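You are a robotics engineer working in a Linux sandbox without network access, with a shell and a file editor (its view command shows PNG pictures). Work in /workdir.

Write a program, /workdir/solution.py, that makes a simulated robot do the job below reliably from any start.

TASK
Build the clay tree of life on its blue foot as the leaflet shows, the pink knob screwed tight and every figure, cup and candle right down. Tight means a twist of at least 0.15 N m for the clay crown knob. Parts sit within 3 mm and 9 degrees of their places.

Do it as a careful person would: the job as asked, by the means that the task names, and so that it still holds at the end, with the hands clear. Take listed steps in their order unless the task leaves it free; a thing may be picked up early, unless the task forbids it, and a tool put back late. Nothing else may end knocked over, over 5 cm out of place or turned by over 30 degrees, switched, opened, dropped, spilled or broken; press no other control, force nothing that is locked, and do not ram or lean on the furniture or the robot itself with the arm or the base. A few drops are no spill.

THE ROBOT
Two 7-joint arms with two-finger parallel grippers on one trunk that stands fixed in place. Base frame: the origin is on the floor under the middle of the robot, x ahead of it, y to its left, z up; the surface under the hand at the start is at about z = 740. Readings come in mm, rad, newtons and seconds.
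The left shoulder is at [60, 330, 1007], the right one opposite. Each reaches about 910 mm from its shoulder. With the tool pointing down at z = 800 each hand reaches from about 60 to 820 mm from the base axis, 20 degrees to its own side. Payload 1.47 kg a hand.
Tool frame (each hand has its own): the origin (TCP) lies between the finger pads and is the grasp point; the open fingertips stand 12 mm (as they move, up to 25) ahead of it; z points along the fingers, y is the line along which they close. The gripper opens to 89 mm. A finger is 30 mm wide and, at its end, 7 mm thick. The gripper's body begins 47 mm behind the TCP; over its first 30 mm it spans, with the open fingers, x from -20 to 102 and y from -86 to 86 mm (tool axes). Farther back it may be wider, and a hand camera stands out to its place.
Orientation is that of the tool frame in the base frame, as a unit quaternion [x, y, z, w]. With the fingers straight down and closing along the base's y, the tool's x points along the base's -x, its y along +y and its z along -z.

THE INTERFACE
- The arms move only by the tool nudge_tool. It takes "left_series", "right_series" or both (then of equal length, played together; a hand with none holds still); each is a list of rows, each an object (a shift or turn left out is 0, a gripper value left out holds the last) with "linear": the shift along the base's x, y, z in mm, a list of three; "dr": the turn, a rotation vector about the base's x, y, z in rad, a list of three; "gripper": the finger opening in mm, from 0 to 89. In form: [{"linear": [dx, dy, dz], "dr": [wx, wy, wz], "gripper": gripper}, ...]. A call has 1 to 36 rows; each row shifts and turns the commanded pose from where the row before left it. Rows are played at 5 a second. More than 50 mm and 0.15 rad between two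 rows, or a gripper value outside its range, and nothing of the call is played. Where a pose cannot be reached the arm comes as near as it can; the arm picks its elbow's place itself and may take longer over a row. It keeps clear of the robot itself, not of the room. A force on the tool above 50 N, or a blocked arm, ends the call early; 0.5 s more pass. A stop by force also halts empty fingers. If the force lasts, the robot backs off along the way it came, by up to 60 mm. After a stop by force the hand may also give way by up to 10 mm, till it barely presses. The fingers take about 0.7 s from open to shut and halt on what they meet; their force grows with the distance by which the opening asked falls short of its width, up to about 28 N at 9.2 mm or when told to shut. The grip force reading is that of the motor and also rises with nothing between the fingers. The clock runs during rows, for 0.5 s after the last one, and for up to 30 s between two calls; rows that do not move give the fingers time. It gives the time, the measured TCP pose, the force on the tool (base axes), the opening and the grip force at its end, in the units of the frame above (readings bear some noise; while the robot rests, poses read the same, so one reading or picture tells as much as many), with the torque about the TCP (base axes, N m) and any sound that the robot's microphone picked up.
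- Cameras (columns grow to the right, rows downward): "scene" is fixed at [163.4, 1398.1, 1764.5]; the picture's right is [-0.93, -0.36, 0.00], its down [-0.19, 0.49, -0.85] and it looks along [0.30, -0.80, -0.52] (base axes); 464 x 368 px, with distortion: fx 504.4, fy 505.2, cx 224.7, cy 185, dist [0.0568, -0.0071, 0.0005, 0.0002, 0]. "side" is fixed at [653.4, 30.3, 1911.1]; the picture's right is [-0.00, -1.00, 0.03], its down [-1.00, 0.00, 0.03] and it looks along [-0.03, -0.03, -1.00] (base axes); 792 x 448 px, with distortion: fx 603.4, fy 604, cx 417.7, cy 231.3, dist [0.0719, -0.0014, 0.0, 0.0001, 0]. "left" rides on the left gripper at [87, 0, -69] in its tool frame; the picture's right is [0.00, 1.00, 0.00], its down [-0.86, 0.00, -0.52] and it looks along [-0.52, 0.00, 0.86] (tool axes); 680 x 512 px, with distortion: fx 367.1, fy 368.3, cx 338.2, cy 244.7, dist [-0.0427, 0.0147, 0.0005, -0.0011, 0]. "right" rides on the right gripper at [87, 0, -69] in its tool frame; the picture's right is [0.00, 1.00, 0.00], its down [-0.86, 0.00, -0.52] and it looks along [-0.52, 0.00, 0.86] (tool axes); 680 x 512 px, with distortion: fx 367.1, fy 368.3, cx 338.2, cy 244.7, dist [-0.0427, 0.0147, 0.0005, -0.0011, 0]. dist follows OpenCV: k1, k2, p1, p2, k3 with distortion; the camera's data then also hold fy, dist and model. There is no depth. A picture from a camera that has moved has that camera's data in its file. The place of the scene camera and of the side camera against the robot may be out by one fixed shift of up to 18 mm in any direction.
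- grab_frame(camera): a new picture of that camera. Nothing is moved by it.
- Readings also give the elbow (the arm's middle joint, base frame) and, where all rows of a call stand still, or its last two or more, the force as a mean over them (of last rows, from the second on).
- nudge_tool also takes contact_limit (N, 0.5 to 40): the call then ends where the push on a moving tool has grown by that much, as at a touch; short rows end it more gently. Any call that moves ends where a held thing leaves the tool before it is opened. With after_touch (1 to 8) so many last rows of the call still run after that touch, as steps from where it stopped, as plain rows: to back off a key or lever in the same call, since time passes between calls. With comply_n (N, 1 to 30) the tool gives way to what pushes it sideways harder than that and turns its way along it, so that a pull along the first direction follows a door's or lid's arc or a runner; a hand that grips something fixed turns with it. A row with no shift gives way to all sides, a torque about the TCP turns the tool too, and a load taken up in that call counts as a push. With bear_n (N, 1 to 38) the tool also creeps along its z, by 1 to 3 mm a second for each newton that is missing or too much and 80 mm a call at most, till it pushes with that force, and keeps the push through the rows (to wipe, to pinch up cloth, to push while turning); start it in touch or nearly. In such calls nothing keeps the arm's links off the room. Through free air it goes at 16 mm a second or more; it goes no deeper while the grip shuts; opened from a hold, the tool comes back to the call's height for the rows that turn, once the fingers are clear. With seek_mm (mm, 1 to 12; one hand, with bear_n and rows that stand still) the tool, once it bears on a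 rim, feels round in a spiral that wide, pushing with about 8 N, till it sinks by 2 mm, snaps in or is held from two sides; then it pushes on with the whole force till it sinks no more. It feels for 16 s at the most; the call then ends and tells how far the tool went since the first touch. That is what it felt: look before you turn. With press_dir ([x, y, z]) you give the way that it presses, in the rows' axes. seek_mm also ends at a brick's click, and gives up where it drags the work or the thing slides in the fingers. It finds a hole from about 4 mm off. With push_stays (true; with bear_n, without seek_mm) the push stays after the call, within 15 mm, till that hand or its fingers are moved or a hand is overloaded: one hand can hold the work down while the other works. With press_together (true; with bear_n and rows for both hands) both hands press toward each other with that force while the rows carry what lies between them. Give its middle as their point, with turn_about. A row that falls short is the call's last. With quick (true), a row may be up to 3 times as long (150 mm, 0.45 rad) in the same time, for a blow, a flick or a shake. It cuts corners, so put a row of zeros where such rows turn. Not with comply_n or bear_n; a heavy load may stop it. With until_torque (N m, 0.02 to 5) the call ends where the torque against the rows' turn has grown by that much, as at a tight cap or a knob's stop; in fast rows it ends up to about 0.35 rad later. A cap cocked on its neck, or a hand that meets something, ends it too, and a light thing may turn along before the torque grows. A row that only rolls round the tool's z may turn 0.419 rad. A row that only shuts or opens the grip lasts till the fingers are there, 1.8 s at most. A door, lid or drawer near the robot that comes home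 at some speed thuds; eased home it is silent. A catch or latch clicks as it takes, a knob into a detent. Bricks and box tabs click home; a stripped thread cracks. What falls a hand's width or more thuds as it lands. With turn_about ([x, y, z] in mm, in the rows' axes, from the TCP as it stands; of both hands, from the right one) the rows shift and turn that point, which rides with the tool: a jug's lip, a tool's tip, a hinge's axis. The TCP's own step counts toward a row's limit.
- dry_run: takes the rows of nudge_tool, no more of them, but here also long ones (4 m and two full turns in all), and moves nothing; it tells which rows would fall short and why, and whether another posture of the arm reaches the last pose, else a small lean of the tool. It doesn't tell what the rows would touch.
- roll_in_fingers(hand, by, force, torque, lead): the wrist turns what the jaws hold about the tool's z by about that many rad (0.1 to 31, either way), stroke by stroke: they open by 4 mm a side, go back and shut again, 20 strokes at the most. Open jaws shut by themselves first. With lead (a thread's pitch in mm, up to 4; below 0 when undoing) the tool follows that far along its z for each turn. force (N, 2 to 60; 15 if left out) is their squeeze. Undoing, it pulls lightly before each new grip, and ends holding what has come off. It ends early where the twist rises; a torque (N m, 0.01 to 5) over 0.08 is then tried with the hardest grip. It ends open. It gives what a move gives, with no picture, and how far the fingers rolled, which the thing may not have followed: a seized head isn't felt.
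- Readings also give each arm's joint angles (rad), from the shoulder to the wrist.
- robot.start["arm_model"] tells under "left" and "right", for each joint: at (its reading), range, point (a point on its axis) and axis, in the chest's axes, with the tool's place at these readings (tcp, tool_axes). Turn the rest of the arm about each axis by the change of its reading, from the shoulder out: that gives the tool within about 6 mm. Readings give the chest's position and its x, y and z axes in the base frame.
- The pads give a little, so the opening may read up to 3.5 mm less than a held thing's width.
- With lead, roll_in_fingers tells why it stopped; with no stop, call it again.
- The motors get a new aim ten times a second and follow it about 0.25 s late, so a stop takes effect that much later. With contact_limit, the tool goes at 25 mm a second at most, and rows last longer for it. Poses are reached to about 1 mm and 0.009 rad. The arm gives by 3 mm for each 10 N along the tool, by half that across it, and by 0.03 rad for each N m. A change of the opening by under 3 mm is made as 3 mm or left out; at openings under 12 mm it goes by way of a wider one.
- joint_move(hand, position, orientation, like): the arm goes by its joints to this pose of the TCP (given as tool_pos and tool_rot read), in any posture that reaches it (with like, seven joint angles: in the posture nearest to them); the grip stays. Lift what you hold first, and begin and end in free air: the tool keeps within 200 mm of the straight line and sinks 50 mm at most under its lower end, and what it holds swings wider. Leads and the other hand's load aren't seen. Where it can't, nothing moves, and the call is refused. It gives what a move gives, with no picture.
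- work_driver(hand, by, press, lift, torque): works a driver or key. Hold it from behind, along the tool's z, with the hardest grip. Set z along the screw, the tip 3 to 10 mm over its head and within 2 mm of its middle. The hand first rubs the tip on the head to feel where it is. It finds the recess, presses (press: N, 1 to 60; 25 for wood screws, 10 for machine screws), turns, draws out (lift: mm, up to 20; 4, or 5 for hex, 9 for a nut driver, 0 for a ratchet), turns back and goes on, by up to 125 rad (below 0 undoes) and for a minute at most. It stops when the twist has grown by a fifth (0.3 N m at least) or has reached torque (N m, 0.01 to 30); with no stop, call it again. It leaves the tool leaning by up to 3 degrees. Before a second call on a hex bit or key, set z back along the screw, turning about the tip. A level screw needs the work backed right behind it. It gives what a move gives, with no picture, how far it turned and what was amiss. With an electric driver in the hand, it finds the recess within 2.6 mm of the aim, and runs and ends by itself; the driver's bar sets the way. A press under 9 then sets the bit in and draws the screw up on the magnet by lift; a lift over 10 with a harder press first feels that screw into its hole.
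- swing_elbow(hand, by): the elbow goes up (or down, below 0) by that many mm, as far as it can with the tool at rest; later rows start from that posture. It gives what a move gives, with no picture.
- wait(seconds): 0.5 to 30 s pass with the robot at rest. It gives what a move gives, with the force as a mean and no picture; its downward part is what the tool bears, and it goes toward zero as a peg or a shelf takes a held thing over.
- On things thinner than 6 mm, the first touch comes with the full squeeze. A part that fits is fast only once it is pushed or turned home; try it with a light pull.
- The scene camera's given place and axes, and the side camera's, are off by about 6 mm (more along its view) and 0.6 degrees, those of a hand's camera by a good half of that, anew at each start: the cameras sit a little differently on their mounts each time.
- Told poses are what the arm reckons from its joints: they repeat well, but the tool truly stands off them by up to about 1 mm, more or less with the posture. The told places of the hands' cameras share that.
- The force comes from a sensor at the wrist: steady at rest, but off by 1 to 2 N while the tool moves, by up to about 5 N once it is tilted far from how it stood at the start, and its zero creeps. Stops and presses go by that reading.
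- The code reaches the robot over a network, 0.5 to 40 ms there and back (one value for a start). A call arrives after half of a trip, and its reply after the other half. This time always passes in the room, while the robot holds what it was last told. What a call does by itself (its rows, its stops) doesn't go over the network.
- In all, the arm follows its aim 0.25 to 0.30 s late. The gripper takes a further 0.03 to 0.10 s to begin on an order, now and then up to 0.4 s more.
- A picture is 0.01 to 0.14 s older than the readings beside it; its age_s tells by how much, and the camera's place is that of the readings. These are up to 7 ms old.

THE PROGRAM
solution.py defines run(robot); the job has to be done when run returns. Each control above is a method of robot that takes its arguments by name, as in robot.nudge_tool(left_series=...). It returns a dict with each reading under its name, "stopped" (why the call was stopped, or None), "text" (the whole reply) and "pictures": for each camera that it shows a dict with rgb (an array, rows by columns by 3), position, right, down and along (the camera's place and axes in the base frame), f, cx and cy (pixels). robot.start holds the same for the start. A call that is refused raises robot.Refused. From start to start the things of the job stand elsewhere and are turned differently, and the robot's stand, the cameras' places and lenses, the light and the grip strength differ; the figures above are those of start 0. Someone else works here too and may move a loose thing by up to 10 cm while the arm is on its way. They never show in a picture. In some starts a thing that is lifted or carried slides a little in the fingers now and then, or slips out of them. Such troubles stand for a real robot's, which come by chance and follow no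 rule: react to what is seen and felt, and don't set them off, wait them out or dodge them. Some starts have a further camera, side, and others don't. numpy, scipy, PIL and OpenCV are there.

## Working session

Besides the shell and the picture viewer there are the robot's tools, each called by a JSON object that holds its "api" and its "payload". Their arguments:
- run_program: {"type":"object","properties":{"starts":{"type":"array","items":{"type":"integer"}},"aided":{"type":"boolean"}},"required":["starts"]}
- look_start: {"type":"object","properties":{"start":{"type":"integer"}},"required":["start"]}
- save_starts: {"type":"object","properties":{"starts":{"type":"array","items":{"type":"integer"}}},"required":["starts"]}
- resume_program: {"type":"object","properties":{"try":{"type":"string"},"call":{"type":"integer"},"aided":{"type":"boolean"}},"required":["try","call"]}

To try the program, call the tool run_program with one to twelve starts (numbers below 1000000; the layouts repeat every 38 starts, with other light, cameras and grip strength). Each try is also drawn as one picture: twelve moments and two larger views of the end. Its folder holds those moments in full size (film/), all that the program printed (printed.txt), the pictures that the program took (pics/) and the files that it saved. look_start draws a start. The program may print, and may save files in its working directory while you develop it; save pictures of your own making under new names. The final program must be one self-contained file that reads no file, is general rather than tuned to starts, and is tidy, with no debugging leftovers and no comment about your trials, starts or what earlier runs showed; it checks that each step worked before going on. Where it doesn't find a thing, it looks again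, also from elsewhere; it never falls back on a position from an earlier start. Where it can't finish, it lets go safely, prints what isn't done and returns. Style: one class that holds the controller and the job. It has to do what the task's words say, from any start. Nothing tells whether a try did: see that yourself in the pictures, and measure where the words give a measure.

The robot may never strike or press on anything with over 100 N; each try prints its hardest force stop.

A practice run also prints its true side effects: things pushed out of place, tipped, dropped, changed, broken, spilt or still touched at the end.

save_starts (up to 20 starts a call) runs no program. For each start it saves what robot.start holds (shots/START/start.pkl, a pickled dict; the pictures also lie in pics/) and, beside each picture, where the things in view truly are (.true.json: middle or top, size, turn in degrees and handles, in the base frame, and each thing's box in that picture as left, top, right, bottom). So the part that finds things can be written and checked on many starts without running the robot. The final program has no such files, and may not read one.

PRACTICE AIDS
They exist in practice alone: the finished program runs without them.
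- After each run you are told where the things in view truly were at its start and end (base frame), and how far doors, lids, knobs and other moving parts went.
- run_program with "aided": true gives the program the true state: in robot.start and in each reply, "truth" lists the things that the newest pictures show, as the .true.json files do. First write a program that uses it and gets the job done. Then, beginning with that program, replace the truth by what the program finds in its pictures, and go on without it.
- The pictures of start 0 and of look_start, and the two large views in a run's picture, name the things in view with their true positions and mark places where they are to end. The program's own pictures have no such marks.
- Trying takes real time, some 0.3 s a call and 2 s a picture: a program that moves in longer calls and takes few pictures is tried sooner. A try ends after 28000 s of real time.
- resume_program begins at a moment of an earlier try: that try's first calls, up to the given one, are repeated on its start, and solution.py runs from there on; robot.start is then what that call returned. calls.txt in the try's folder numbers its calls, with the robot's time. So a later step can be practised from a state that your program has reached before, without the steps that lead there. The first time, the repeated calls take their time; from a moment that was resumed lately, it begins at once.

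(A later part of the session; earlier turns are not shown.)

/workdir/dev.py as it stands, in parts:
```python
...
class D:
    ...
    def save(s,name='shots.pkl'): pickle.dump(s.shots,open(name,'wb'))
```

```bash
cd /workdir && sed -n 1900,2340p solution.py
```

```text
        if not detours or best and best.cost < 6:
            return best
        if not sort.small and thing.pose[2, 2] < 0.6 and (righting := self.righting(thing, now)):
            return righting
        start, extra = site_of(sort, [thing.pose], rise, now), makeshift_grips(sort, thing.pose)
        sources = self.choosers(start, usual), self.choosers(only_first(start), extra)
        limit, begun = best.cost - 1.5 if best else 2 * limit, time.process_time()
        for rest in self.places_aside(thing, then):
            if time.process_time() - begun > (40 if best else 150):
                break
            site = site_of(sort, [rest], 30, then)
            middle = self.choosers(site, usual)
            second = cheapest(target, middle, limit)
            for source, stop in zip(sources, (middle, self.choosers(site, extra))) if second else ():
                first = cheapest(source, stop, 2 * (limit - second.cost))
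                if first:
                    best, limit = leading_to(first, rest), second.cost + first.cost / 2 - 0.3
        return best or min(filter(None, map(rescue, sources)), key=lambda plan: plan.cost, default=None)

    def choose(self, key):
        """The loose part that is easiest to bring to this seat: with that seat and a hand."""
        things = self.loose(SEATS[key].kind)
        things = [thing for thing in things if distance(thing.pose, self.seat_pose(key)) < 25] or things
        if not things:
            raise Trouble(f"no {SEATS[key].kind.name} is to be seen")
        for detours in (False, True):
            best = None
            for thing in things:
                plan = self.plan(thing, key, best[1].cost - 0.3 if best and not detours else 12.0, detours)
                best = (thing, plan) if plan else best
                if best and detours:
                    break
            if best:
                return best[0], key, best[1].hand
        return things[0], key, None

    def in_the_way(self, key):
        """A loose part that blocks this seat, or that the wide bough would shut in: with its own seat and a hand."""
        ghost = cKDTree(apply(self.seat_pose(key), SEATS[key].kind.skin))
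        for thing in self.loose():
            own = [name for name, seat in SEATS.items() if seat.kind is thing.kind and name not in self.tree]
            gap = ghost.query(apply(thing.pose, thing.kind.skin))[0].min()
            if own and key not in own and gap < (100 if key == "wide bough" else 6):
                plan = self.plan(thing, own[-1])
                if plan and plan.rest is not None:
                    return thing, own[-1], plan.hand
        return None

    # -- taking and setting down

    def approach(self, hand, use, goal, **options):
        """Travels to a pose over the one to be used; if that fails, the use is shunned from then on."""
        try:
            self.travel(hand, goal, **options)
        except Trouble:
            self.shunned[hand] += [use.tool] * 2
            raise

    def pick(self, hand, thing, use):
        """Takes the part once a last look has shown it unmoved, and lifts it; tells whether it is held as planned."""
        way, rise = way_in(use.tool), self.lift_of(thing)
        hover = pose(HOVER * way) @ use.tool
        self.jaws(hand, use.opening)
        self.approach(hand, use, hover)
        if distance(thing.pose, self.doubted) > 2.5 \
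                and shifted(thing, self.look(hand), self.bodies([thing], centre_of(thing))):
            self.doubted = thing.pose
            raise Trouble(f"the {thing.kind.name} has moved")
        try:
            self.glide(hand, pose(8 * way) @ use.tool, 5, contact_limit=6)
            self.glide(hand, use.tool, 2.5, contact_limit=6)
            self.jaws(hand, 0)
            awry = not -7 < self.width(hand) - use.grip.width < (6 if use.grip.makeshift else 3)
            if self.width(hand) < 3 or awry and not use.grip.makeshift:
                raise Trouble(f"the fingers did not close on the {thing.kind.name}")
        except Trouble:
            self.shunned[hand].append(use.tool)
            self.jaws(hand, use.opening)
            self.glide(hand, hover, 8)
            raise
        part = inverse(self.tool(hand)) @ use.place
        part[1, 3] = inverse(use.grip.tool)[1, 3]
        self.held[hand] = Record(thing=thing, part=part, taken=part, expected=part, width=self.width(hand),
                                 grip=use.grip, origin=use.place, lean=0.8 if abs(use.place[2, 2]) > 0.999 else 4)
        self.glide(hand, shift(z=rise) @ use.tool, 8)
        return not awry and self.width(hand) > self.held[hand].width - 4

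    def holding(self, hand):
        return hand in self.held and self.width(hand) > min(self.held[hand].width - 1.5, 4)

    def measure_hold(self, hand, views):
        """Finds where the part sits in the fingers; tells whether that is clear and as expected."""
        if not self.holding(hand):
            raise Trouble(f"the {self.held[hand].thing.kind.name} has slipped out of the fingers")
        hold, tool = self.held[hand], self.tool(hand)
        found = fit_held(hold.thing.kind, tool @ hold.expected, views, tool, hold.lean)
        clear, ends = found.edges > 0.33, [(0, 0, -found.kind.stem), found.kind.centre]
        hold.part = inverse(tool) @ found.pose if clear else hold.expected
        change = np.linalg.norm(apply(hold.part, ends) - apply(hold.expected, ends), axis=1).max()
        if found.edges > 0.42 and (len(views) > 1 or change > 5):
            hold.expected, hold.lean = hold.part, min(hold.lean, 2) if change < 5 else 4
        return clear and change < 2.5

    def aim_held(self, hand, site):
        """The best use of the present hold at the site."""
        hold = self.held[hand]
        grip = Record(**{**vars(hold.grip), "tool": inverse(hold.part)})
        use = chooser(self.arms[hand], site, [grip], self.shunned[hand]).best(0)
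        if not use:
            raise Trouble(f"the {site.kind.name} can't be set down as it is held")
        return use

    def relocate(self, key, place):
        """Moves a part of the tree, and all that it carries."""
        change = place @ inverse(self.tree[key].pose)
        self.tree[key].pose = place
        for rider in [name for name in self.tree if name != "foot" and SEATS[name].carrier == key]:
            self.relocate(rider, change @ self.tree[rider].pose)

    def track(self, key, views):
        """Measures a part of the tree anew, after the parts that carry it."""
        if key != "foot":
            self.track(SEATS[key].carrier, views)
        thing = self.tree[key]
        others = self.bodies([thing], centre_of(thing))
        freedom = (3, 3, 0.1, 0.02, 0.02, 1.5) if key == "foot" else (1, 1, 0.15, 0.3, 0.3, 1.5)
        start = thing.pose
        if key != "foot":
            start = self.seat_pose(key)
            start = start @ turn(Z, heading(start[:3, :3].T @ thing.pose[:3, 0]))
        found = fit(thing.kind, start, views, freedom, others, (9, 6, 4, 3, 2))
        if key == "foot" and found.area < 2500:
            return found
        if key == "foot" and found.edges < 0.3:
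            self.foot_lost = True
            raise Trouble("the foot is no longer where it was")
        self.relocate(key, found.pose if found.edges > 0.3 else start)
        return found

    def load_bodies(self, hand):
        hold = self.held[hand]
        return [(hold.thing.kind.solids, self.tool(hand) @ hold.part)]

    def witness(self, hand, own):
        """A view of the held part through the other hand's camera."""
        hold, tool = self.held[hand], self.tool(hand)
        body = [(gripper(round(self.width(hand))).solids, tool)]
        points = apply(tool @ hold.part, [(0, 0, -hold.thing.kind.stem), (0, 0, 3)])
        views = self.look_at(other(hand), points, 190, [own], body + self.bodies())
        for view in views:
            view.fingers = view.fingers + body
        return views

    def line_up(self, hand, key, careful):
        """Brings the held part just over its seat; returns its use there."""
        entry, thing, views = SEATS[key].entry, self.held[hand].thing, []
        for close in (False, True):
            use = self.aim_held(hand, self.seat_site(key, thing, self.obstacles()))
            if close:
                self.approach(hand, use, shift(z=entry + 8) @ use.tool, contact_limit=5)
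            else:
                goals = [shift(z=entry + height) @ use.tool for height in (45, 35, 25, 12)]
                reached = [goal for goal in goals if posture(self.arms[hand], shift(z=6) @ goal) is not None]
                self.approach(hand, use, (reached + goals[-1:])[0])
            seen = [self.look(hand)]
            sure = self.measure_hold(hand, seen)
            if close and (careful or not sure):
                seen += self.witness(hand, seen[0])
                self.measure_hold(hand, seen)
            careful |= not sure
            for view in seen:
                view.fingers = view.fingers + self.load_bodies(hand)
            views += seen
            self.track(SEATS[key].carrier, views)
        self.park(other(hand))
        site = self.seat_site(key, thing, self.obstacles())
        site.penalties = np.array([0 if length(place, use.place) < 40 else np.inf for place in site.places])
        return self.aim_held(hand, site)

    def lower(self, hand, goal, entry, lowest):
        """Lowers the held part step by step, giving way sideways, till it bears.

        Returns its height over the goal then, or None if nothing bears it."""
        height, offset = entry + 3, np.zeros(2)
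        self.glide(hand, shift(z=height) @ goal, 6)
        free = self.force(hand)
        while height > lowest:
            height -= 2 if height > entry - 22 else np.clip(height - 4, 2, 12)
            self.glide(hand, shift(*offset, height) @ goal, 6)
            push = self.force(hand) - free
            if push[2] > 2.5 and (push[2] > 7 or height < 2 or np.linalg.norm(push[:2]) < 0.25 * push[2]):
                return self.tool(hand)[2, 3] - goal[2, 3]
            if np.linalg.norm(push[:2]) > 0.7:
                offset = np.clip(offset + np.clip(push[:2] / 2.5, -1, 1), -5, 5)
        return None

    def release(self, hand, opening):
        hold = self.held.pop(hand)
        hold.thing.pose = self.tool(hand) @ hold.part
        self.jaws(hand, opening)
        self.glide(hand, pose(HOVER * way_in(self.tool(hand))) @ self.aims[hand].pose, 10)
        return hold.thing

    def aim_low(self, hand, places):
        """The best use of the present hold at these poses, or as little over them as the fingers allow."""
        for lift in (0, 2, 4, 7, 12):
            site = site_of(self.held[hand].thing.kind, shift(z=lift) @ np.array(places), 30, self.obstacles())
            with contextlib.suppress(Trouble):
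                return self.aim_held(hand, site), lift
        raise Trouble(f"the {site.kind.name} can't be laid down as it is held")

    def lay_aside(self, hand, places):
        """Lays the held part down in one of these poses."""
        use, lift = self.aim_low(hand, places)
        self.approach(hand, use, shift(z=35) @ use.tool)
        self.measure_hold(hand, [self.look(hand)])
        use, lift = self.aim_low(hand, [shift(z=-lift) @ use.place])
        entry = 2 + self.held[hand].thing.kind.stem * (use.place[2, 2] > 0.99)
        self.travel(hand, shift(z=entry + 10) @ use.tool, contact_limit=5)
        self.lower(hand, use.tool, entry, -6 - lift)
        self.release(hand, use.opening)

    def let_down(self, hand, spot, yaw):
        """Lowers the hand at the spot till it or its load touches, and lets go there."""
        hold, attitude = self.held[hand], turn(Z, yaw) @ pose(axes=self.tool(hand)[:3, :3])
        corners = np.concatenate([gripper(round(hold.width)).outermost, apply(hold.part, hold.thing.kind.corners)])
        goal = shift(*spot, self.table.height - apply(attitude, corners)[:, 2].min()) @ attitude
        self.travel(hand, shift(z=30) @ goal)
        self.play(hand, eased([self.aims[hand].pose, shift(z=-15) @ goal], 3), contact_limit=3)
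        self.release(hand, min(hold.width + 20, 89))

    def put_away(self, hand, neatly=True):
        """Puts the held part back, or else on a bare place: lying well if that can be, or just as it is held."""
        hold, obstacles = self.held[hand], self.obstacles()
        bare, good = self.free_spots(obstacles), self.places_aside(hold.thing, obstacles)
        ways = [(self.lay_aside, places) for places in ([hold.origin], good) if neatly and places]
        ways += [(self.let_down, spot, yaw) for yaw in (0, 60, -60, 120, -120) for spot in bare]
        for method, *arguments in ways:
            with contextlib.suppress(Trouble):
                if self.holding(hand):
                    method(hand, *arguments)

    def insert(self, hand, key):
        """Sets the held part into its seat and lets go."""
        entry, slack = SEATS[key].entry, SCREW_TRAVEL * (key == "knob")
        for attempt, nudge in enumerate([(0, 0), (0, 0), (2, 0), (-2, 0), (0, 2), (0, -2)]):
            use = self.line_up(hand, key, attempt > 0 or SEATS[key].kind.name == "bird")
            left = self.lower(hand, shift(*nudge) @ use.tool, entry, -9)
            if left is not None and left < 3 + slack:
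                break
            self.glide(hand, shift(z=use.tool[2, 3] + entry + 10 - self.tool(hand)[2, 3]) @ self.aims[hand].pose, 8)
            if left is None:
                self.held[hand].part = self.held[hand].expected = self.held[hand].taken
        else:
            raise Trouble(f"the {key} does not go in")
        if key == "knob" and use.grip.axial:
            self.spin(hand, 12)
        thing = self.release(hand, use.opening)
        thing.pose = shift(z=slack / 2) @ use.place
        self.measure_seated(thing, key, [self.look(hand)])
        if key not in self.tree:
            self.measure_seated(thing, key, self.look_round(centre_of(thing), 190 + thing.kind.size / 2, hand))

    def fit_seated(self, thing, key, views):
        self.track(SEATS[key].carrier, views)
        others = self.bodies([thing], centre_of(thing))
        return fit(thing.kind, thing.pose, views, (0.7, 0.7, 3, 1, 1, 8), others, (12, 8, 6, 4, 3, 2))

    def measure_seated(self, thing, key, views):
        """Measures a part at its seat, and counts it to the tree if it sits right there."""
        if not views:
            raise Trouble(f"no view of the {key}")
        found = self.fit_seated(thing, key, views)
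        thing.pose = found.pose
        if found.edges > 0.4 and self.in_place(thing, key):
            self.tree[key] = thing
        return found

    # -- the knob

    def spin(self, hand, radians):
        """Rolls the knob along its thread; tells whether it has begun to bind."""
        stopped = self.call("roll_in_fingers", hand=hand, by=radians, force=20, torque=0.06,
                            lead=PITCH * np.sign(radians))
        self.reset_aim(hand)
        return bool(stopped)

    def straddle_knob(self, hand, grip):
        """Measures the knob and centres the open fingers on it, with the wrist at the middle of its range."""
        knob, arm, start = self.tree["knob"], self.arms[hand], self.aims[hand].pose
        view = self.look(hand)
        knob.pose = fit(knob.kind, knob.pose, [view], (0.4, 0.4, 5, 0.1, 0.1, 0.1), reaches=(25, 15, 8, 4, 2)).pose
        centred = pose(apply(knob.pose, grip.tool[:3, 3])) @ aligning(start[:3, 2], -Z) @ pose(axes=start[:3, :3])
        back = -np.degrees(self.angles(hand)[6]) * np.sign(arm.axes[6] @ arm.tool[:3, 2])
        self.play(hand, eased([start @ turn(Z, back * k / 8) for k in range(9)], 47))
        self.glide(hand, centred @ turn(Z, back), 5, contact_limit=6)
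        return knob.pose[2, 3] - self.seat_pose("knob")[2, 3]

    def tighten(self):
        """Spins the knob down till it binds, then twists it tight while pressing the foot onto the table."""
        knob = self.tree["knob"]
        site = site_of(knob.kind, [knob.pose], 0, self.obstacles(without=[knob]), askew=np.inf)
        choosers = self.choosers(site, grips("knob"))
        plan = cheapest(choosers, choosers, 30)
        if not plan:
            raise Trouble("the knob can't be gripped from above")
        hand, use, binds = plan.hand, plan.pick, False
        self.ready(hand)
        self.jaws(hand, use.opening)
        self.approach(hand, use, shift(z=HOVER) @ use.tool)
        for _ in range(8):
            height = self.straddle_knob(hand, use.grip)
            if binds and height < 1.2:
                break
            if binds:
                self.spin(hand, -4)
            binds = self.spin(hand, 15)
        else:
            raise Trouble("the knob does not run down its thread")
        self.jaws(hand, 0)
        start = self.aims[hand].pose
        self.play(hand, [start] * 5, bear_n=10)
        stopped = self.play(hand, [self.aims[hand].pose @ turn(Z, 1.5 * k) for k in range(1, 73)],
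                            bear_n=10, until_torque=TWIST)
        self.jaws(hand, use.opening)
        self.glide(hand, shift(z=HOVER) @ self.aims[hand].pose, 10)
        self.track("narrow bough", [self.look(hand)])
        self.tight = bool(stopped) and "torque" in stopped

    # -- the job

    def install(self, key):
        """Makes one move toward filling this seat."""
        obstacle = self.in_the_way(key)
        thing, own, hand = obstacle or self.choose(key)
        self.examine(hand, thing)
        if self.in_place(thing, key):
            self.tree[key] = thing
            return
        plan = self.plan(thing, own)
        if not plan or obstacle and plan.rest is None:
            raise Trouble(f"the {thing.kind.name} can't be gripped where it lies")
        self.ready(plan.hand)
        if not self.pick(plan.hand, thing, plan.pick) or plan.rest is ANYWHERE:
            self.put_away(plan.hand, neatly=False)
        elif plan.rest is None:
            self.insert(plan.hand, key)
        else:
            self.lay_aside(plan.hand, [plan.rest])
        if self.held:
            raise Trouble(f"the {thing.kind.name} has not been set down")

    def recover(self, step):
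        """Empties the hands, and finds again what has got lost."""
        for hand in list(self.held):
            self.put_away(hand)
            if self.holding(hand):
                raise Trouble(f"the {self.held[hand].thing.kind.name} can't be put down")
            if hand in self.held:
                self.forget(self.held.pop(hand).thing)
                self.last_seen = self.tool(hand)[:3, 3]
        if self.foot_lost:
            self.find_foot()
        if step in SEATS and SEATS[step].kind.name in self.missing() \
                and np.linalg.norm((self.last_seen - self.seat_pose(step)[:3, 3])[:2]) < 80:
            self.search_seat(step)
        self.search(self.last_seen)

    def amiss(self, key, views):
        """Whether the views clearly show that a part of the tree is gone or out of place."""
        thing = self.tree[key]
        found = self.fit_seated(thing, key, views)
        if found.edges > 0.5:
            return found.area > 120 and not self.in_place(found, key, 8)
        return absent(thing, views, self.bodies([thing], centre_of(thing)))

    def inspect(self):
        """Looks the finished tree over; a part that is out of place from close by, too, counts as loose again."""
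        for side in (90, -90):
            views = self.look_round(apply(self.tree["foot"].pose, (side, 0, 110)), 260)
            for key, thing in list(self.tree.items()):
                if thing.kind.stem and views and SEATS[key].carrier in self.tree and self.amiss(key, views):
                    close = self.look_round(centre_of(thing), 200, blockers=self.bodies([thing]))
                    if close and self.amiss(key, close):
                        del self.tree[key]

    def plant(self):
        """Takes the foot as the root of the tree, with its x along the row of boughs."""
        if "foot" in self.missing():
            raise Trouble("the foot is not to be seen")
        foot = self.loose(KINDS["foot"])[0]
        yaw = heading(foot.pose[:3, 0])
        foot.pose = foot.pose @ turn(Z, 90 + wrap(yaw, 90) - yaw)
        self.tree["foot"] = foot

    def to_do(self):
        steps = [key for key in SEATS if key not in self.tree]
        later = [key for key in steps if list(SEATS).index(key) > list(SEATS).index("knob")]
        return steps if self.tight else steps[:len(steps) - len(later)] + [TIGHTENING] + later

    def advance(self, step):
        try:
            self.tighten() if step == TIGHTENING else self.install(step)
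        except Trouble as trouble:
            print(f"{step}: {trouble}")
            for _ in range(3):
                with contextlib.suppress(Trouble):
                    return self.recover(step)

    def work(self):
        """Takes the steps in their order, each again and again till it has worked."""
        tries = collections.Counter()
        while self.to_do() and tries[self.to_do()[0]] < 12:
            step = self.to_do()[0]
            tries[step] += 1
            self.advance(step)

    def build(self):
        """Does the whole job, draws the hands back and tells what is left undone."""
        try:
            self.survey()
            self.search(np.r_[self.table.corners.mean(0), self.table.height])
            self.plant()
            self.work()
            if not self.to_do():
                self.inspect()
                self.work()
        except Trouble as trouble:
            print(f"Giving up: {trouble}")
        for hand in (*HANDS, *HANDS):
            with contextlib.suppress(Trouble):
                if self.holding(hand):
                    self.put_away(hand)
                self.park(hand)
        print(f"Not done: {', '.join(self.to_do())}" if self.to_do() else "The tree is built.")


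def run(robot):
    TreeBuilder(robot).build()
```

{"api": "run_program", "payload": {"starts": [87,88,89,90,91,92,93,124]}}

```text
start 87: the program ran to its end; ended at 1707 s after 1143 calls; force stops 0; side effects: none; picture: runs/031_start87/film.png
truly, at the start (base frame, mm): short trunk bead middle [324.0, -168.0, 751.0], turned -103.0 degrees; wide clay bough middle [390.0, -63.0, 765.0], turned -92.0 degrees; tall trunk bead middle [583.0, -509.0, 762.0], turned -58.0 degrees; narrow clay bough middle [371.0, 213.0, 764.0], turned -99.0 degrees; clay marigold middle [660.0, 356.0, 759.0], turned -7.0 degrees; clay candle cup middle [498.0, -270.0, 767.0], turned -59.0 degrees; long candle middle [560.0, -233.0, 783.0], turned -59.0 degrees; clay marigold middle [543.0, 449.0, 759.0], turned -179.0 degrees; clay candle cup middle [527.0, -318.0, 767.0], turned -59.0 degrees; long candle middle [588.0, -281.0, 783.0], turned -59.0 degrees; clay marigold middle [653.0, 68.0, 759.0], turned 153.0 degrees; clay candle cup middle [555.0, -366.0, 767.0], turned -59.0 degrees; short candle middle [617.0, -329.0, 773.0], turned -59.0 degrees; clay marigold middle [660.0, 136.0, 759.0], turned 50.0 degrees; clay candle cup middle [584.0, -414.0, 767.0], turned -59.0 degrees; short candle middle [646.0, -377.0, 773.0], turned -59.0 degrees
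truly, at the end (base frame, mm): short trunk bead middle [551.0, -50.0, 787.0], turned -79.0 degrees; wide clay bough middle [550.0, -50.0, 823.0], turned 90.0 degrees; tall trunk bead middle [550.0, -50.0, 844.0], turned 84.0 degrees; narrow clay bough middle [550.0, -50.0, 890.0], turned -91.0 degrees; clay marigold middle [589.0, -11.0, 782.0], turned -121.0 degrees; clay candle cup middle [549.0, -195.0, 853.0], turned -157.0 degrees; long candle middle [549.0, -194.0, 895.0], turned 135.0 degrees; clay marigold middle [511.0, -11.0, 782.0], turned 90.0 degrees; clay candle cup middle [548.0, -107.0, 919.0], turned -107.0 degrees; long candle middle [552.0, 95.0, 895.0], turned -51.0 degrees; clay marigold middle [589.0, -89.0, 782.0], turned -150.0 degrees; clay candle cup middle [551.0, 7.0, 919.0], turned -123.0 degrees; short candle middle [551.0, 8.0, 951.0], turned 35.0 degrees; clay marigold middle [511.0, -89.0, 782.0], turned 29.0 degrees; clay candle cup middle [551.0, 95.0, 853.0], turned 18.0 degrees; short candle middle [548.0, -106.0, 951.0], turned 41.0 degrees
short bead: the short bead has moved
short bead: the short bead is no longer where it was
upper right cup: the right hand fell short: stopped in row 6 (right hand): the held thing left the tool; the commanded pose is now the measured one
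The tree is built.

start 88: the program ran to its end; ended at 1655 s after 1093 calls; force stops 0; side effects: none; picture: runs/031_start88/film.png
truly, at the start (base frame, mm): short trunk bead middle [592.0, -207.0, 751.0], turned -16.0 degrees; wide clay bough middle [437.0, -8.0, 765.0], turned 104.0 degrees; tall trunk bead middle [599.0, -554.0, 762.0], turned 85.0 degrees; narrow clay bough middle [421.0, 257.0, 764.0], turned -72.0 degrees; clay marigold middle [505.0, 287.0, 759.0], turned 32.0 degrees; clay candle cup middle [609.0, -301.0, 767.0], turned -83.0 degrees; long candle middle [680.0, -292.0, 783.0], turned -83.0 degrees; clay marigold middle [549.0, 425.0, 759.0], turned 64.0 degrees; clay candle cup middle [616.0, -357.0, 767.0], turned -83.0 degrees; long candle middle [687.0, -348.0, 783.0], turned -83.0 degrees; clay marigold middle [730.0, 257.0, 759.0], turned -1.0 degrees; clay candle cup middle [622.0, -412.0, 767.0], turned -83.0 degrees; short candle middle [694.0, -404.0, 773.0], turned -83.0 degrees; clay marigold middle [740.0, 162.0, 759.0], turned -45.0 degrees; clay candle cup middle [629.0, -468.0, 767.0], turned -83.0 degrees; short candle middle [701.0, -459.0, 773.0], turned -83.0 degrees
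truly, at the end (base frame, mm): short trunk bead middle [601.0, -50.0, 787.0], turned 13.0 degrees; wide clay bough middle [600.0, -50.0, 823.0], turned 90.0 degrees; tall trunk bead middle [600.0, -50.0, 844.0], turned 118.0 degrees; narrow clay bough middle [600.0, -50.0, 890.0], turned 90.0 degrees; clay marigold middle [639.0, -11.0, 782.0], turned -60.0 degrees; clay candle cup middle [599.0, -195.0, 853.0], turned -96.0 degrees; long candle middle [599.0, -195.0, 895.0], turned 24.0 degrees; clay marigold middle [639.0, -89.0, 782.0], turned 60.0 degrees; clay candle cup middle [601.0, 7.0, 919.0], turned -123.0 degrees; long candle middle [601.0, 96.0, 895.0], turned -122.0 degrees; clay marigold middle [561.0, -11.0, 782.0], turned 0.0 degrees; clay candle cup middle [601.0, 95.0, 853.0], turned -104.0 degrees; short candle middle [601.0, -106.0, 951.0], turned 44.0 degrees; clay marigold middle [561.0, -89.0, 782.0], turned 30.0 degrees; clay candle cup middle [600.0, -107.0, 919.0], turned -146.0 degrees; short candle middle [601.0, 7.0, 951.0], turned -66.0 degrees
The tree is built.

start 89: the program ran to its end; ended at 1718 s after 1127 calls; force stops 0; side effects: none; picture: runs/031_start89/film.png
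truly, at the start (base frame, mm): short trunk bead middle [489.0, -470.0, 751.0], turned -149.0 degrees; wide clay bough middle [468.0, 9.0, 765.0], turned 79.0 degrees; tall trunk bead middle [479.0, -201.0, 762.0], turned 136.0 degrees; narrow clay bough middle [464.0, 279.0, 764.0], turned -108.0 degrees; clay marigold middle [585.0, 70.0, 759.0], turned -70.0 degrees; clay candle cup middle [704.0, -212.0, 758.0], turned 137.0 degrees; long candle middle [710.0, -302.0, 783.0], turned -98.0 degrees; clay marigold middle [475.0, 215.0, 755.0], turned -123.0 degrees; clay candle cup middle [630.0, -346.0, 767.0], turned -98.0 degrees; long candle middle [701.0, -357.0, 783.0], turned -98.0 degrees; clay marigold middle [705.0, 418.0, 759.0], turned -176.0 degrees; clay candle cup middle [622.0, -402.0, 767.0], turned -98.0 degrees; short candle middle [693.0, -412.0, 773.0], turned -98.0 degrees; clay marigold middle [648.0, 412.0, 759.0], turned -96.0 degrees; clay candle cup middle [614.0, -457.0, 767.0], turned -98.0 degrees; short candle middle [685.0, -468.0, 773.0], turned -98.0 degrees
truly, at the end (base frame, mm): short trunk bead middle [651.0, -50.0, 787.0], turned 10.0 degrees; wide clay bough middle [650.0, -50.0, 823.0], turned 90.0 degrees; tall trunk bead middle [650.0, -51.0, 844.0], turned 158.0 degrees; narrow clay bough middle [650.0, -50.0, 890.0], turned 90.0 degrees; clay marigold middle [690.0, -11.0, 782.0], turned -60.0 degrees; clay candle cup middle [651.0, 7.0, 919.0], turned 176.0 degrees; long candle middle [650.0, -194.0, 895.0], turned -10.0 degrees; clay marigold middle [611.0, -89.0, 782.0], turned -148.0 degrees; clay candle cup middle [651.0, 95.0, 853.0], turned 23.0 degrees; long candle middle [651.0, 96.0, 895.0], turned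 -129.0 degrees; clay marigold middle [612.0, -11.0, 782.0], turned 150.0 degrees; clay candle cup middle [651.0, -107.0, 919.0], turned -166.0 degrees; short candle middle [650.0, -106.0, 951.0], turned -89.0 degrees; clay marigold middle [689.0, -89.0, 782.0], turned -30.0 degrees; clay candle cup middle [650.0, -195.0, 853.0], turned 100.0 degrees; short candle middle [651.0, 8.0, 951.0], turned -26.0 degrees
short bead: the short bead has moved
short bead: the short bead is no longer where it was
The tree is built.

start 90: the program ran to its end; ended at 1853 s after 1218 calls; force stops 0; side effects: none; picture: runs/031_start90/film.png
truly, at the start (base frame, mm): short trunk bead middle [494.0, -456.0, 751.0], turned -15.0 degrees; wide clay bough middle [509.0, -165.0, 765.0], turned -87.0 degrees; tall trunk bead middle [719.0, -607.0, 762.0], turned -43.0 degrees; narrow clay bough middle [472.0, 195.0, 764.0], turned 88.0 degrees; clay marigold middle [791.0, 329.0, 759.0], turned 40.0 degrees; clay candle cup middle [678.0, -328.0, 767.0], turned -86.0 degrees; long candle middle [749.0, -323.0, 783.0], turned -86.0 degrees; clay marigold middle [743.0, 39.0, 759.0], turned -36.0 degrees; clay candle cup middle [681.0, -383.0, 767.0], turned -86.0 degrees; long candle middle [753.0, -379.0, 783.0], turned -86.0 degrees; clay marigold middle [602.0, 425.0, 759.0], turned -83.0 degrees; clay candle cup middle [685.0, -439.0, 767.0], turned -86.0 degrees; short candle middle [757.0, -435.0, 773.0], turned -86.0 degrees; clay marigold middle [532.0, 135.0, 759.0], turned 99.0 degrees; clay candle cup middle [692.0, -579.0, 758.0], turned -25.0 degrees; short candle middle [760.0, -491.0, 773.0], turned -86.0 degrees
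truly, at the end (base frame, mm): short trunk bead middle [651.0, -99.0, 787.0], turned 153.0 degrees; wide clay bough middle [651.0, -100.0, 823.0], turned -90.0 degrees; tall trunk bead middle [650.0, -99.0, 844.0], turned 52.0 degrees; narrow clay bough middle [650.0, -100.0, 890.0], turned 90.0 degrees; clay marigold middle [611.0, -139.0, 782.0], turned 30.0 degrees; clay candle cup middle [651.0, -42.0, 919.0], turned -79.0 degrees; long candle middle [651.0, -245.0, 895.0], turned -153.0 degrees; clay marigold middle [689.0, -61.0, 782.0], turned -90.0 degrees; clay candle cup middle [651.0, -156.0, 919.0], turned 158.0 degrees; long candle middle [650.0, 46.0, 895.0], turned -103.0 degrees; clay marigold middle [611.0, -61.0, 782.0], turned -29.0 degrees; clay candle cup middle [650.0, 46.0, 853.0], turned -112.0 degrees; short candle middle [651.0, -42.0, 951.0], turned -19.0 degrees; clay marigold middle [689.0, -139.0, 782.0], turned 151.0 degrees; clay candle cup middle [651.0, -245.0, 853.0], turned 32.0 degrees; short candle middle [651.0, -156.0, 951.0], turned 3.0 degrees
wide bough: the sun has moved
wide bough: the sun can't be gripped where it lies
The tree is built.

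start 91: the program ran to its end; ended at 1608 s after 1077 calls; force stops 0; side effects: none; picture: runs/031_start91/film.png
truly, at the start (base frame, mm): short trunk bead middle [359.0, -180.0, 751.0], turned -126.0 degrees; wide clay bough middle [396.0, 49.0, 765.0], turned -92.0 degrees; tall trunk bead middle [550.0, -434.0, 762.0], turned 171.0 degrees; narrow clay bough middle [384.0, 391.0, 764.0], turned -113.0 degrees; clay marigold middle [617.0, 533.0, 759.0], turned 154.0 degrees; clay candle cup middle [486.0, -59.0, 758.0], turned 91.0 degrees; long candle middle [641.0, -187.0, 783.0], turned -85.0 degrees; clay marigold middle [689.0, 467.0, 759.0], turned -130.0 degrees; clay candle cup middle [574.0, -249.0, 767.0], turned -85.0 degrees; long candle middle [646.0, -243.0, 783.0], turned -85.0 degrees; clay marigold middle [342.0, 278.0, 759.0], turned 136.0 degrees; clay candle cup middle [579.0, -305.0, 767.0], turned -85.0 degrees; short candle middle [651.0, -298.0, 773.0], turned -85.0 degrees; clay marigold middle [703.0, 261.0, 759.0], turned -167.0 degrees; clay candle cup middle [584.0, -361.0, 767.0], turned -85.0 degrees; short candle middle [656.0, -354.0, 773.0], turned -85.0 degrees
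truly, at the end (base frame, mm): short trunk bead middle [550.0, 50.0, 787.0], turned 24.0 degrees; wide clay bough middle [550.0, 50.0, 823.0], turned -90.0 degrees; tall trunk bead middle [552.0, 50.0, 844.0], turned 2.0 degrees; narrow clay bough middle [551.0, 50.0, 890.0], turned 89.0 degrees; clay marigold middle [511.0, 11.0, 782.0], turned 117.0 degrees; clay candle cup middle [550.0, -6.0, 919.0], turned -26.0 degrees; long candle middle [551.0, 196.0, 895.0], turned -110.0 degrees; clay marigold middle [589.0, 11.0, 782.0], turned -62.0 degrees; clay candle cup middle [551.0, 108.0, 919.0], turned -103.0 degrees; long candle middle [549.0, -94.0, 895.0], turned 9.0 degrees; clay marigold middle [590.0, 89.0, 782.0], turned -1.0 degrees; clay candle cup middle [549.0, -95.0, 853.0], turned -19.0 degrees; short candle middle [551.0, 108.0, 951.0], turned -100.0 degrees; clay marigold middle [512.0, 89.0, 782.0], turned 151.0 degrees; clay candle cup middle [551.0, 195.0, 853.0], turned -93.0 degrees; short candle middle [550.0, -6.0, 951.0], turned 16.0 degrees
narrow bough: the left hand fell short: stopped in row 16 (left hand): the force on the tool changed by as much as was asked; the commanded pose now lies on the row's line, as far along as the tool got
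The tree is built.

start 92: the program ran to its end; ended at 1731 s after 1139 calls; force stops 0; side effects: none; picture: runs/031_start92/film.png
truly, at the start (base frame, mm): short trunk bead middle [556.0, -194.0, 751.0], turned 33.0 degrees; wide clay bough middle [421.0, -142.0, 765.0], turned -82.0 degrees; tall trunk bead middle [507.0, -535.0, 762.0], turned 172.0 degrees; narrow clay bough middle [446.0, 182.0, 764.0], turned 123.0 degrees; clay marigold middle [608.0, 79.0, 759.0], turned 169.0 degrees; clay candle cup middle [655.0, -257.0, 767.0], turned -56.0 degrees; long candle middle [715.0, -217.0, 783.0], turned -56.0 degrees; clay marigold middle [403.0, 336.0, 759.0], turned -76.0 degrees; clay candle cup middle [687.0, -304.0, 767.0], turned -56.0 degrees; long candle middle [747.0, -264.0, 783.0], turned -56.0 degrees; clay marigold middle [489.0, 345.0, 759.0], turned -71.0 degrees; clay candle cup middle [718.0, -350.0, 767.0], turned -56.0 degrees; short candle middle [778.0, -310.0, 773.0], turned -56.0 degrees; clay marigold middle [593.0, 426.0, 759.0], turned -163.0 degrees; clay candle cup middle [749.0, -397.0, 767.0], turned -56.0 degrees; short candle middle [809.0, -356.0, 773.0], turned -56.0 degrees
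truly, at the end (base frame, mm): short trunk bead middle [601.0, -50.0, 787.0], turned 50.0 degrees; wide clay bough middle [600.0, -50.0, 823.0], turned -90.0 degrees; tall trunk bead middle [601.0, -50.0, 844.0], turned -153.0 degrees; narrow clay bough middle [600.0, -50.0, 890.0], turned 89.0 degrees; clay marigold middle [639.0, -89.0, 782.0], turned -120.0 degrees; clay candle cup middle [599.0, -107.0, 919.0], turned -137.0 degrees; long candle middle [599.0, -194.0, 895.0], turned -57.0 degrees; clay marigold middle [561.0, -89.0, 782.0], turned 0.0 degrees; clay candle cup middle [599.0, -194.0, 853.0], turned -116.0 degrees; long candle middle [601.0, 95.0, 895.0], turned -46.0 degrees; clay marigold middle [640.0, -11.0, 782.0], turned -151.0 degrees; clay candle cup middle [601.0, 7.0, 919.0], turned 17.0 degrees; short candle middle [602.0, 7.0, 951.0], turned 9.0 degrees; clay marigold middle [562.0, -11.0, 782.0], turned 150.0 degrees; clay candle cup middle [601.0, 95.0, 853.0], turned 54.0 degrees; short candle middle [599.0, -107.0, 951.0], turned 45.0 degrees
The tree is built.

start 93: the program ran to its end; ended at 1536 s after 1032 calls; force stops 0; side effects: none; picture: runs/031_start93/film.png
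truly, at the start (base frame, mm): short trunk bead middle [758.0, -287.0, 751.0], turned 49.0 degrees; wide clay bough middle [379.0, -21.0, 765.0], turned -80.0 degrees; tall trunk bead middle [523.0, -169.0, 762.0], turned -3.0 degrees; narrow clay bough middle [383.0, 229.0, 764.0], turned -89.0 degrees; clay marigold middle [455.0, 269.0, 759.0], turned 76.0 degrees; clay candle cup middle [510.0, -251.0, 767.0], turned -95.0 degrees; long candle middle [582.0, -257.0, 783.0], turned -95.0 degrees; clay marigold middle [667.0, 362.0, 759.0], turned -120.0 degrees; clay candle cup middle [506.0, -307.0, 767.0], turned -95.0 degrees; long candle middle [577.0, -313.0, 783.0], turned -95.0 degrees; clay marigold middle [632.0, 67.0, 759.0], turned 16.0 degrees; clay candle cup middle [501.0, -362.0, 767.0], turned -95.0 degrees; short candle middle [573.0, -369.0, 773.0], turned -95.0 degrees; clay marigold middle [563.0, 75.0, 759.0], turned -111.0 degrees; clay candle cup middle [496.0, -418.0, 767.0], turned -95.0 degrees; short candle middle [568.0, -424.0, 773.0], turned -95.0 degrees
truly, at the end (base frame, mm): short trunk bead middle [550.0, -50.0, 787.0], turned 88.0 degrees; wide clay bough middle [551.0, -50.0, 823.0], turned -90.0 degrees; tall trunk bead middle [550.0, -51.0, 844.0], turned -90.0 degrees; narrow clay bough middle [551.0, -50.0, 890.0], turned -90.0 degrees; clay marigold middle [512.0, -11.0, 782.0], turned 0.0 degrees; clay candle cup middle [551.0, 7.0, 919.0], turned -95.0 degrees; long candle middle [551.0, 95.0, 895.0], turned -135.0 degrees; clay marigold middle [589.0, -11.0, 782.0], turned 119.0 degrees; clay candle cup middle [550.0, -108.0, 919.0], turned -74.0 degrees; long candle middle [551.0, -195.0, 895.0], turned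 -118.0 degrees; clay marigold middle [511.0, -89.0, 782.0], turned 0.0 degrees; clay candle cup middle [551.0, -195.0, 853.0], turned -155.0 degrees; short candle middle [551.0, -108.0, 951.0], turned -146.0 degrees; clay marigold middle [589.0, -89.0, 782.0], turned -30.0 degrees; clay candle cup middle [551.0, 95.0, 853.0], turned 16.0 degrees; short candle middle [552.0, 7.0, 951.0], turned -27.0 degrees
The tree is built.

start 124: the program ran to its end; ended at 1600 s after 1077 calls; force stops 0; side effects: none; picture: runs/031_start124/film.png
truly, at the start (base frame, mm): short trunk bead middle [517.0, -93.0, 751.0], turned 113.0 degrees; wide clay bough middle [369.0, -56.0, 765.0], turned -80.0 degrees; tall trunk bead middle [558.0, -456.0, 762.0], turned -153.0 degrees; narrow clay bough middle [402.0, 284.0, 764.0], turned 22.0 degrees; clay marigold middle [766.0, 75.0, 759.0], turned -179.0 degrees; clay candle cup middle [499.0, -183.0, 767.0], turned -90.0 degrees; long candle middle [571.0, -183.0, 783.0], turned -90.0 degrees; clay marigold middle [620.0, 204.0, 759.0], turned -64.0 degrees; clay candle cup middle [499.0, -239.0, 767.0], turned -90.0 degrees; long candle middle [571.0, -239.0, 783.0], turned -90.0 degrees; clay marigold middle [478.0, 555.0, 759.0], turned -75.0 degrees; clay candle cup middle [499.0, -295.0, 767.0], turned -90.0 degrees; short candle middle [571.0, -295.0, 773.0], turned -90.0 degrees; clay marigold middle [464.0, 376.0, 759.0], turned -174.0 degrees; clay candle cup middle [499.0, -351.0, 767.0], turned -90.0 degrees; short candle middle [571.0, -351.0, 773.0], turned -90.0 degrees
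truly, at the end (base frame, mm): short trunk bead middle [550.0, 50.0, 787.0], turned -126.0 degrees; wide clay bough middle [550.0, 50.0, 823.0], turned 90.0 degrees; tall trunk bead middle [550.0, 50.0, 844.0], turned -97.0 degrees; narrow clay bough middle [550.0, 50.0, 890.0], turned -90.0 degrees; clay marigold middle [511.0, 89.0, 782.0], turned -180.0 degrees; clay candle cup middle [551.0, 196.0, 853.0], turned -114.0 degrees; long candle middle [551.0, 196.0, 895.0], turned -122.0 degrees; clay marigold middle [511.0, 11.0, 782.0], turned 60.0 degrees; clay candle cup middle [551.0, 108.0, 919.0], turned -71.0 degrees; long candle middle [551.0, -95.0, 895.0], turned -111.0 degrees; clay marigold middle [589.0, 89.0, 782.0], turned 150.0 degrees; clay candle cup middle [550.0, -6.0, 919.0], turned 120.0 degrees; short candle middle [551.0, 108.0, 951.0], turned 42.0 degrees; clay marigold middle [589.0, 11.0, 782.0], turned -90.0 degrees; clay candle cup middle [550.0, -95.0, 853.0], turned -150.0 degrees; short candle middle [550.0, -6.0, 951.0], turned -11.0 degrees
near left marigold: the marigold has moved
near left marigold: the marigold is no longer where it was
The tree is built.
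```

```bash
cd /workdir && cp solution.py tmp/solution_run031.py && ls runs/031_start87 runs/031_start87/film && python3 -c "
from PIL import Image
im=Image.open('runs/031_start87/film.png');print(im.size)"
```

```text
runs/031_start87:
calls.txt
film
film.png
pics
printed.txt
solution.py

runs/031_start87/film:
00_0s.png
01_45s.png
02_106s.png
03_175s.png
04_247s.png
05_393s.png
06_550s.png
07_802s.png
08_936s.png
09_1196s.png
10_1401s.png
11_1707s.png
(1280, 1000)
```

View /workdir/runs/031_start87/film.png

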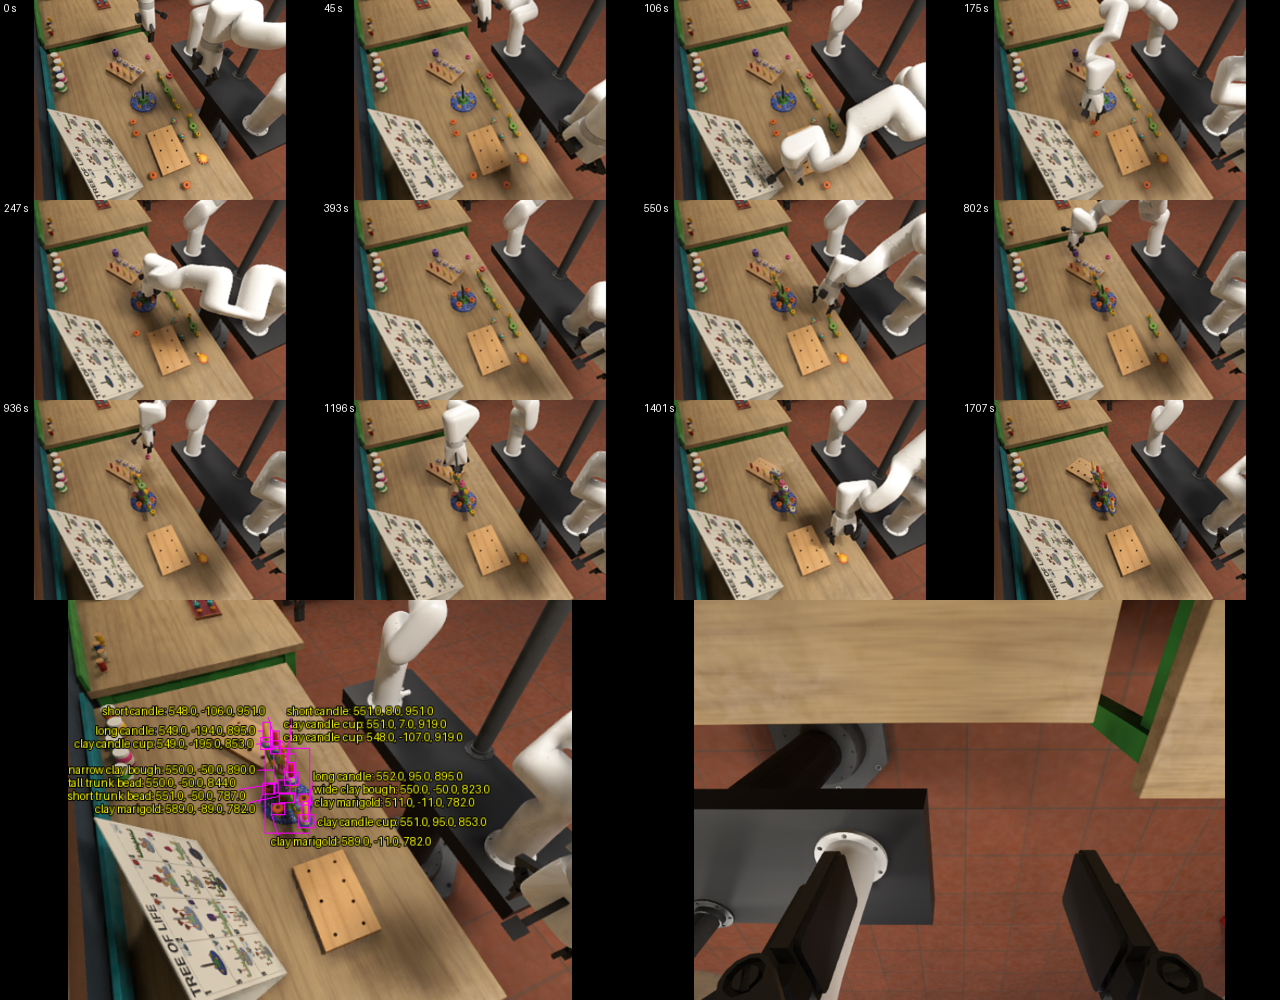

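```bash
cd /workdir && ls runs/031_start87/pics | tail -8; cat > ends.py <<'EOF'
import sys,glob
from PIL import Image, ImageDraw
runs=sorted(sum([glob.glob(f'/workdir/runs/{r}*') for r in sys.argv[2:]],[]))
k=[int(x) for x in sys.argv[1].split(',')]
W,H=510,384
cols=4 if len(k)*len(runs)>6 else len(k)*len(runs)
n=len(runs)*len(k)
sheet=Image.new('RGB',(W*cols,H*((n+cols-1)//cols)))
i=0
for r in runs:
    ps=sorted(glob.glob(r+'/pics/*.png'),key=lambda p:int(p.split('/')[-1].split('_')[0]))
    for j in k:
        im=Image.open(ps[-j]).convert('RGB').resize((W,H),Image.LANCZOS)
        ImageDraw.Draw(im).text((4,4),r.split('/')[-1]+' '+ps[-j].split('/')[-1],fill=(255,255,0))
        sheet.paste(im,(W*(i%cols),H*(i//cols))); i+=1
sheet.save('/workdir/tmp/a.png')
EOF
python3 ends.py 1,2,3,4 031_start87 031_start88 031_start89
```

```text
980_left.json
980_left.png
985_left.json
985_left.png
993_left.json
993_left.png
997_left.json
997_left.png
```

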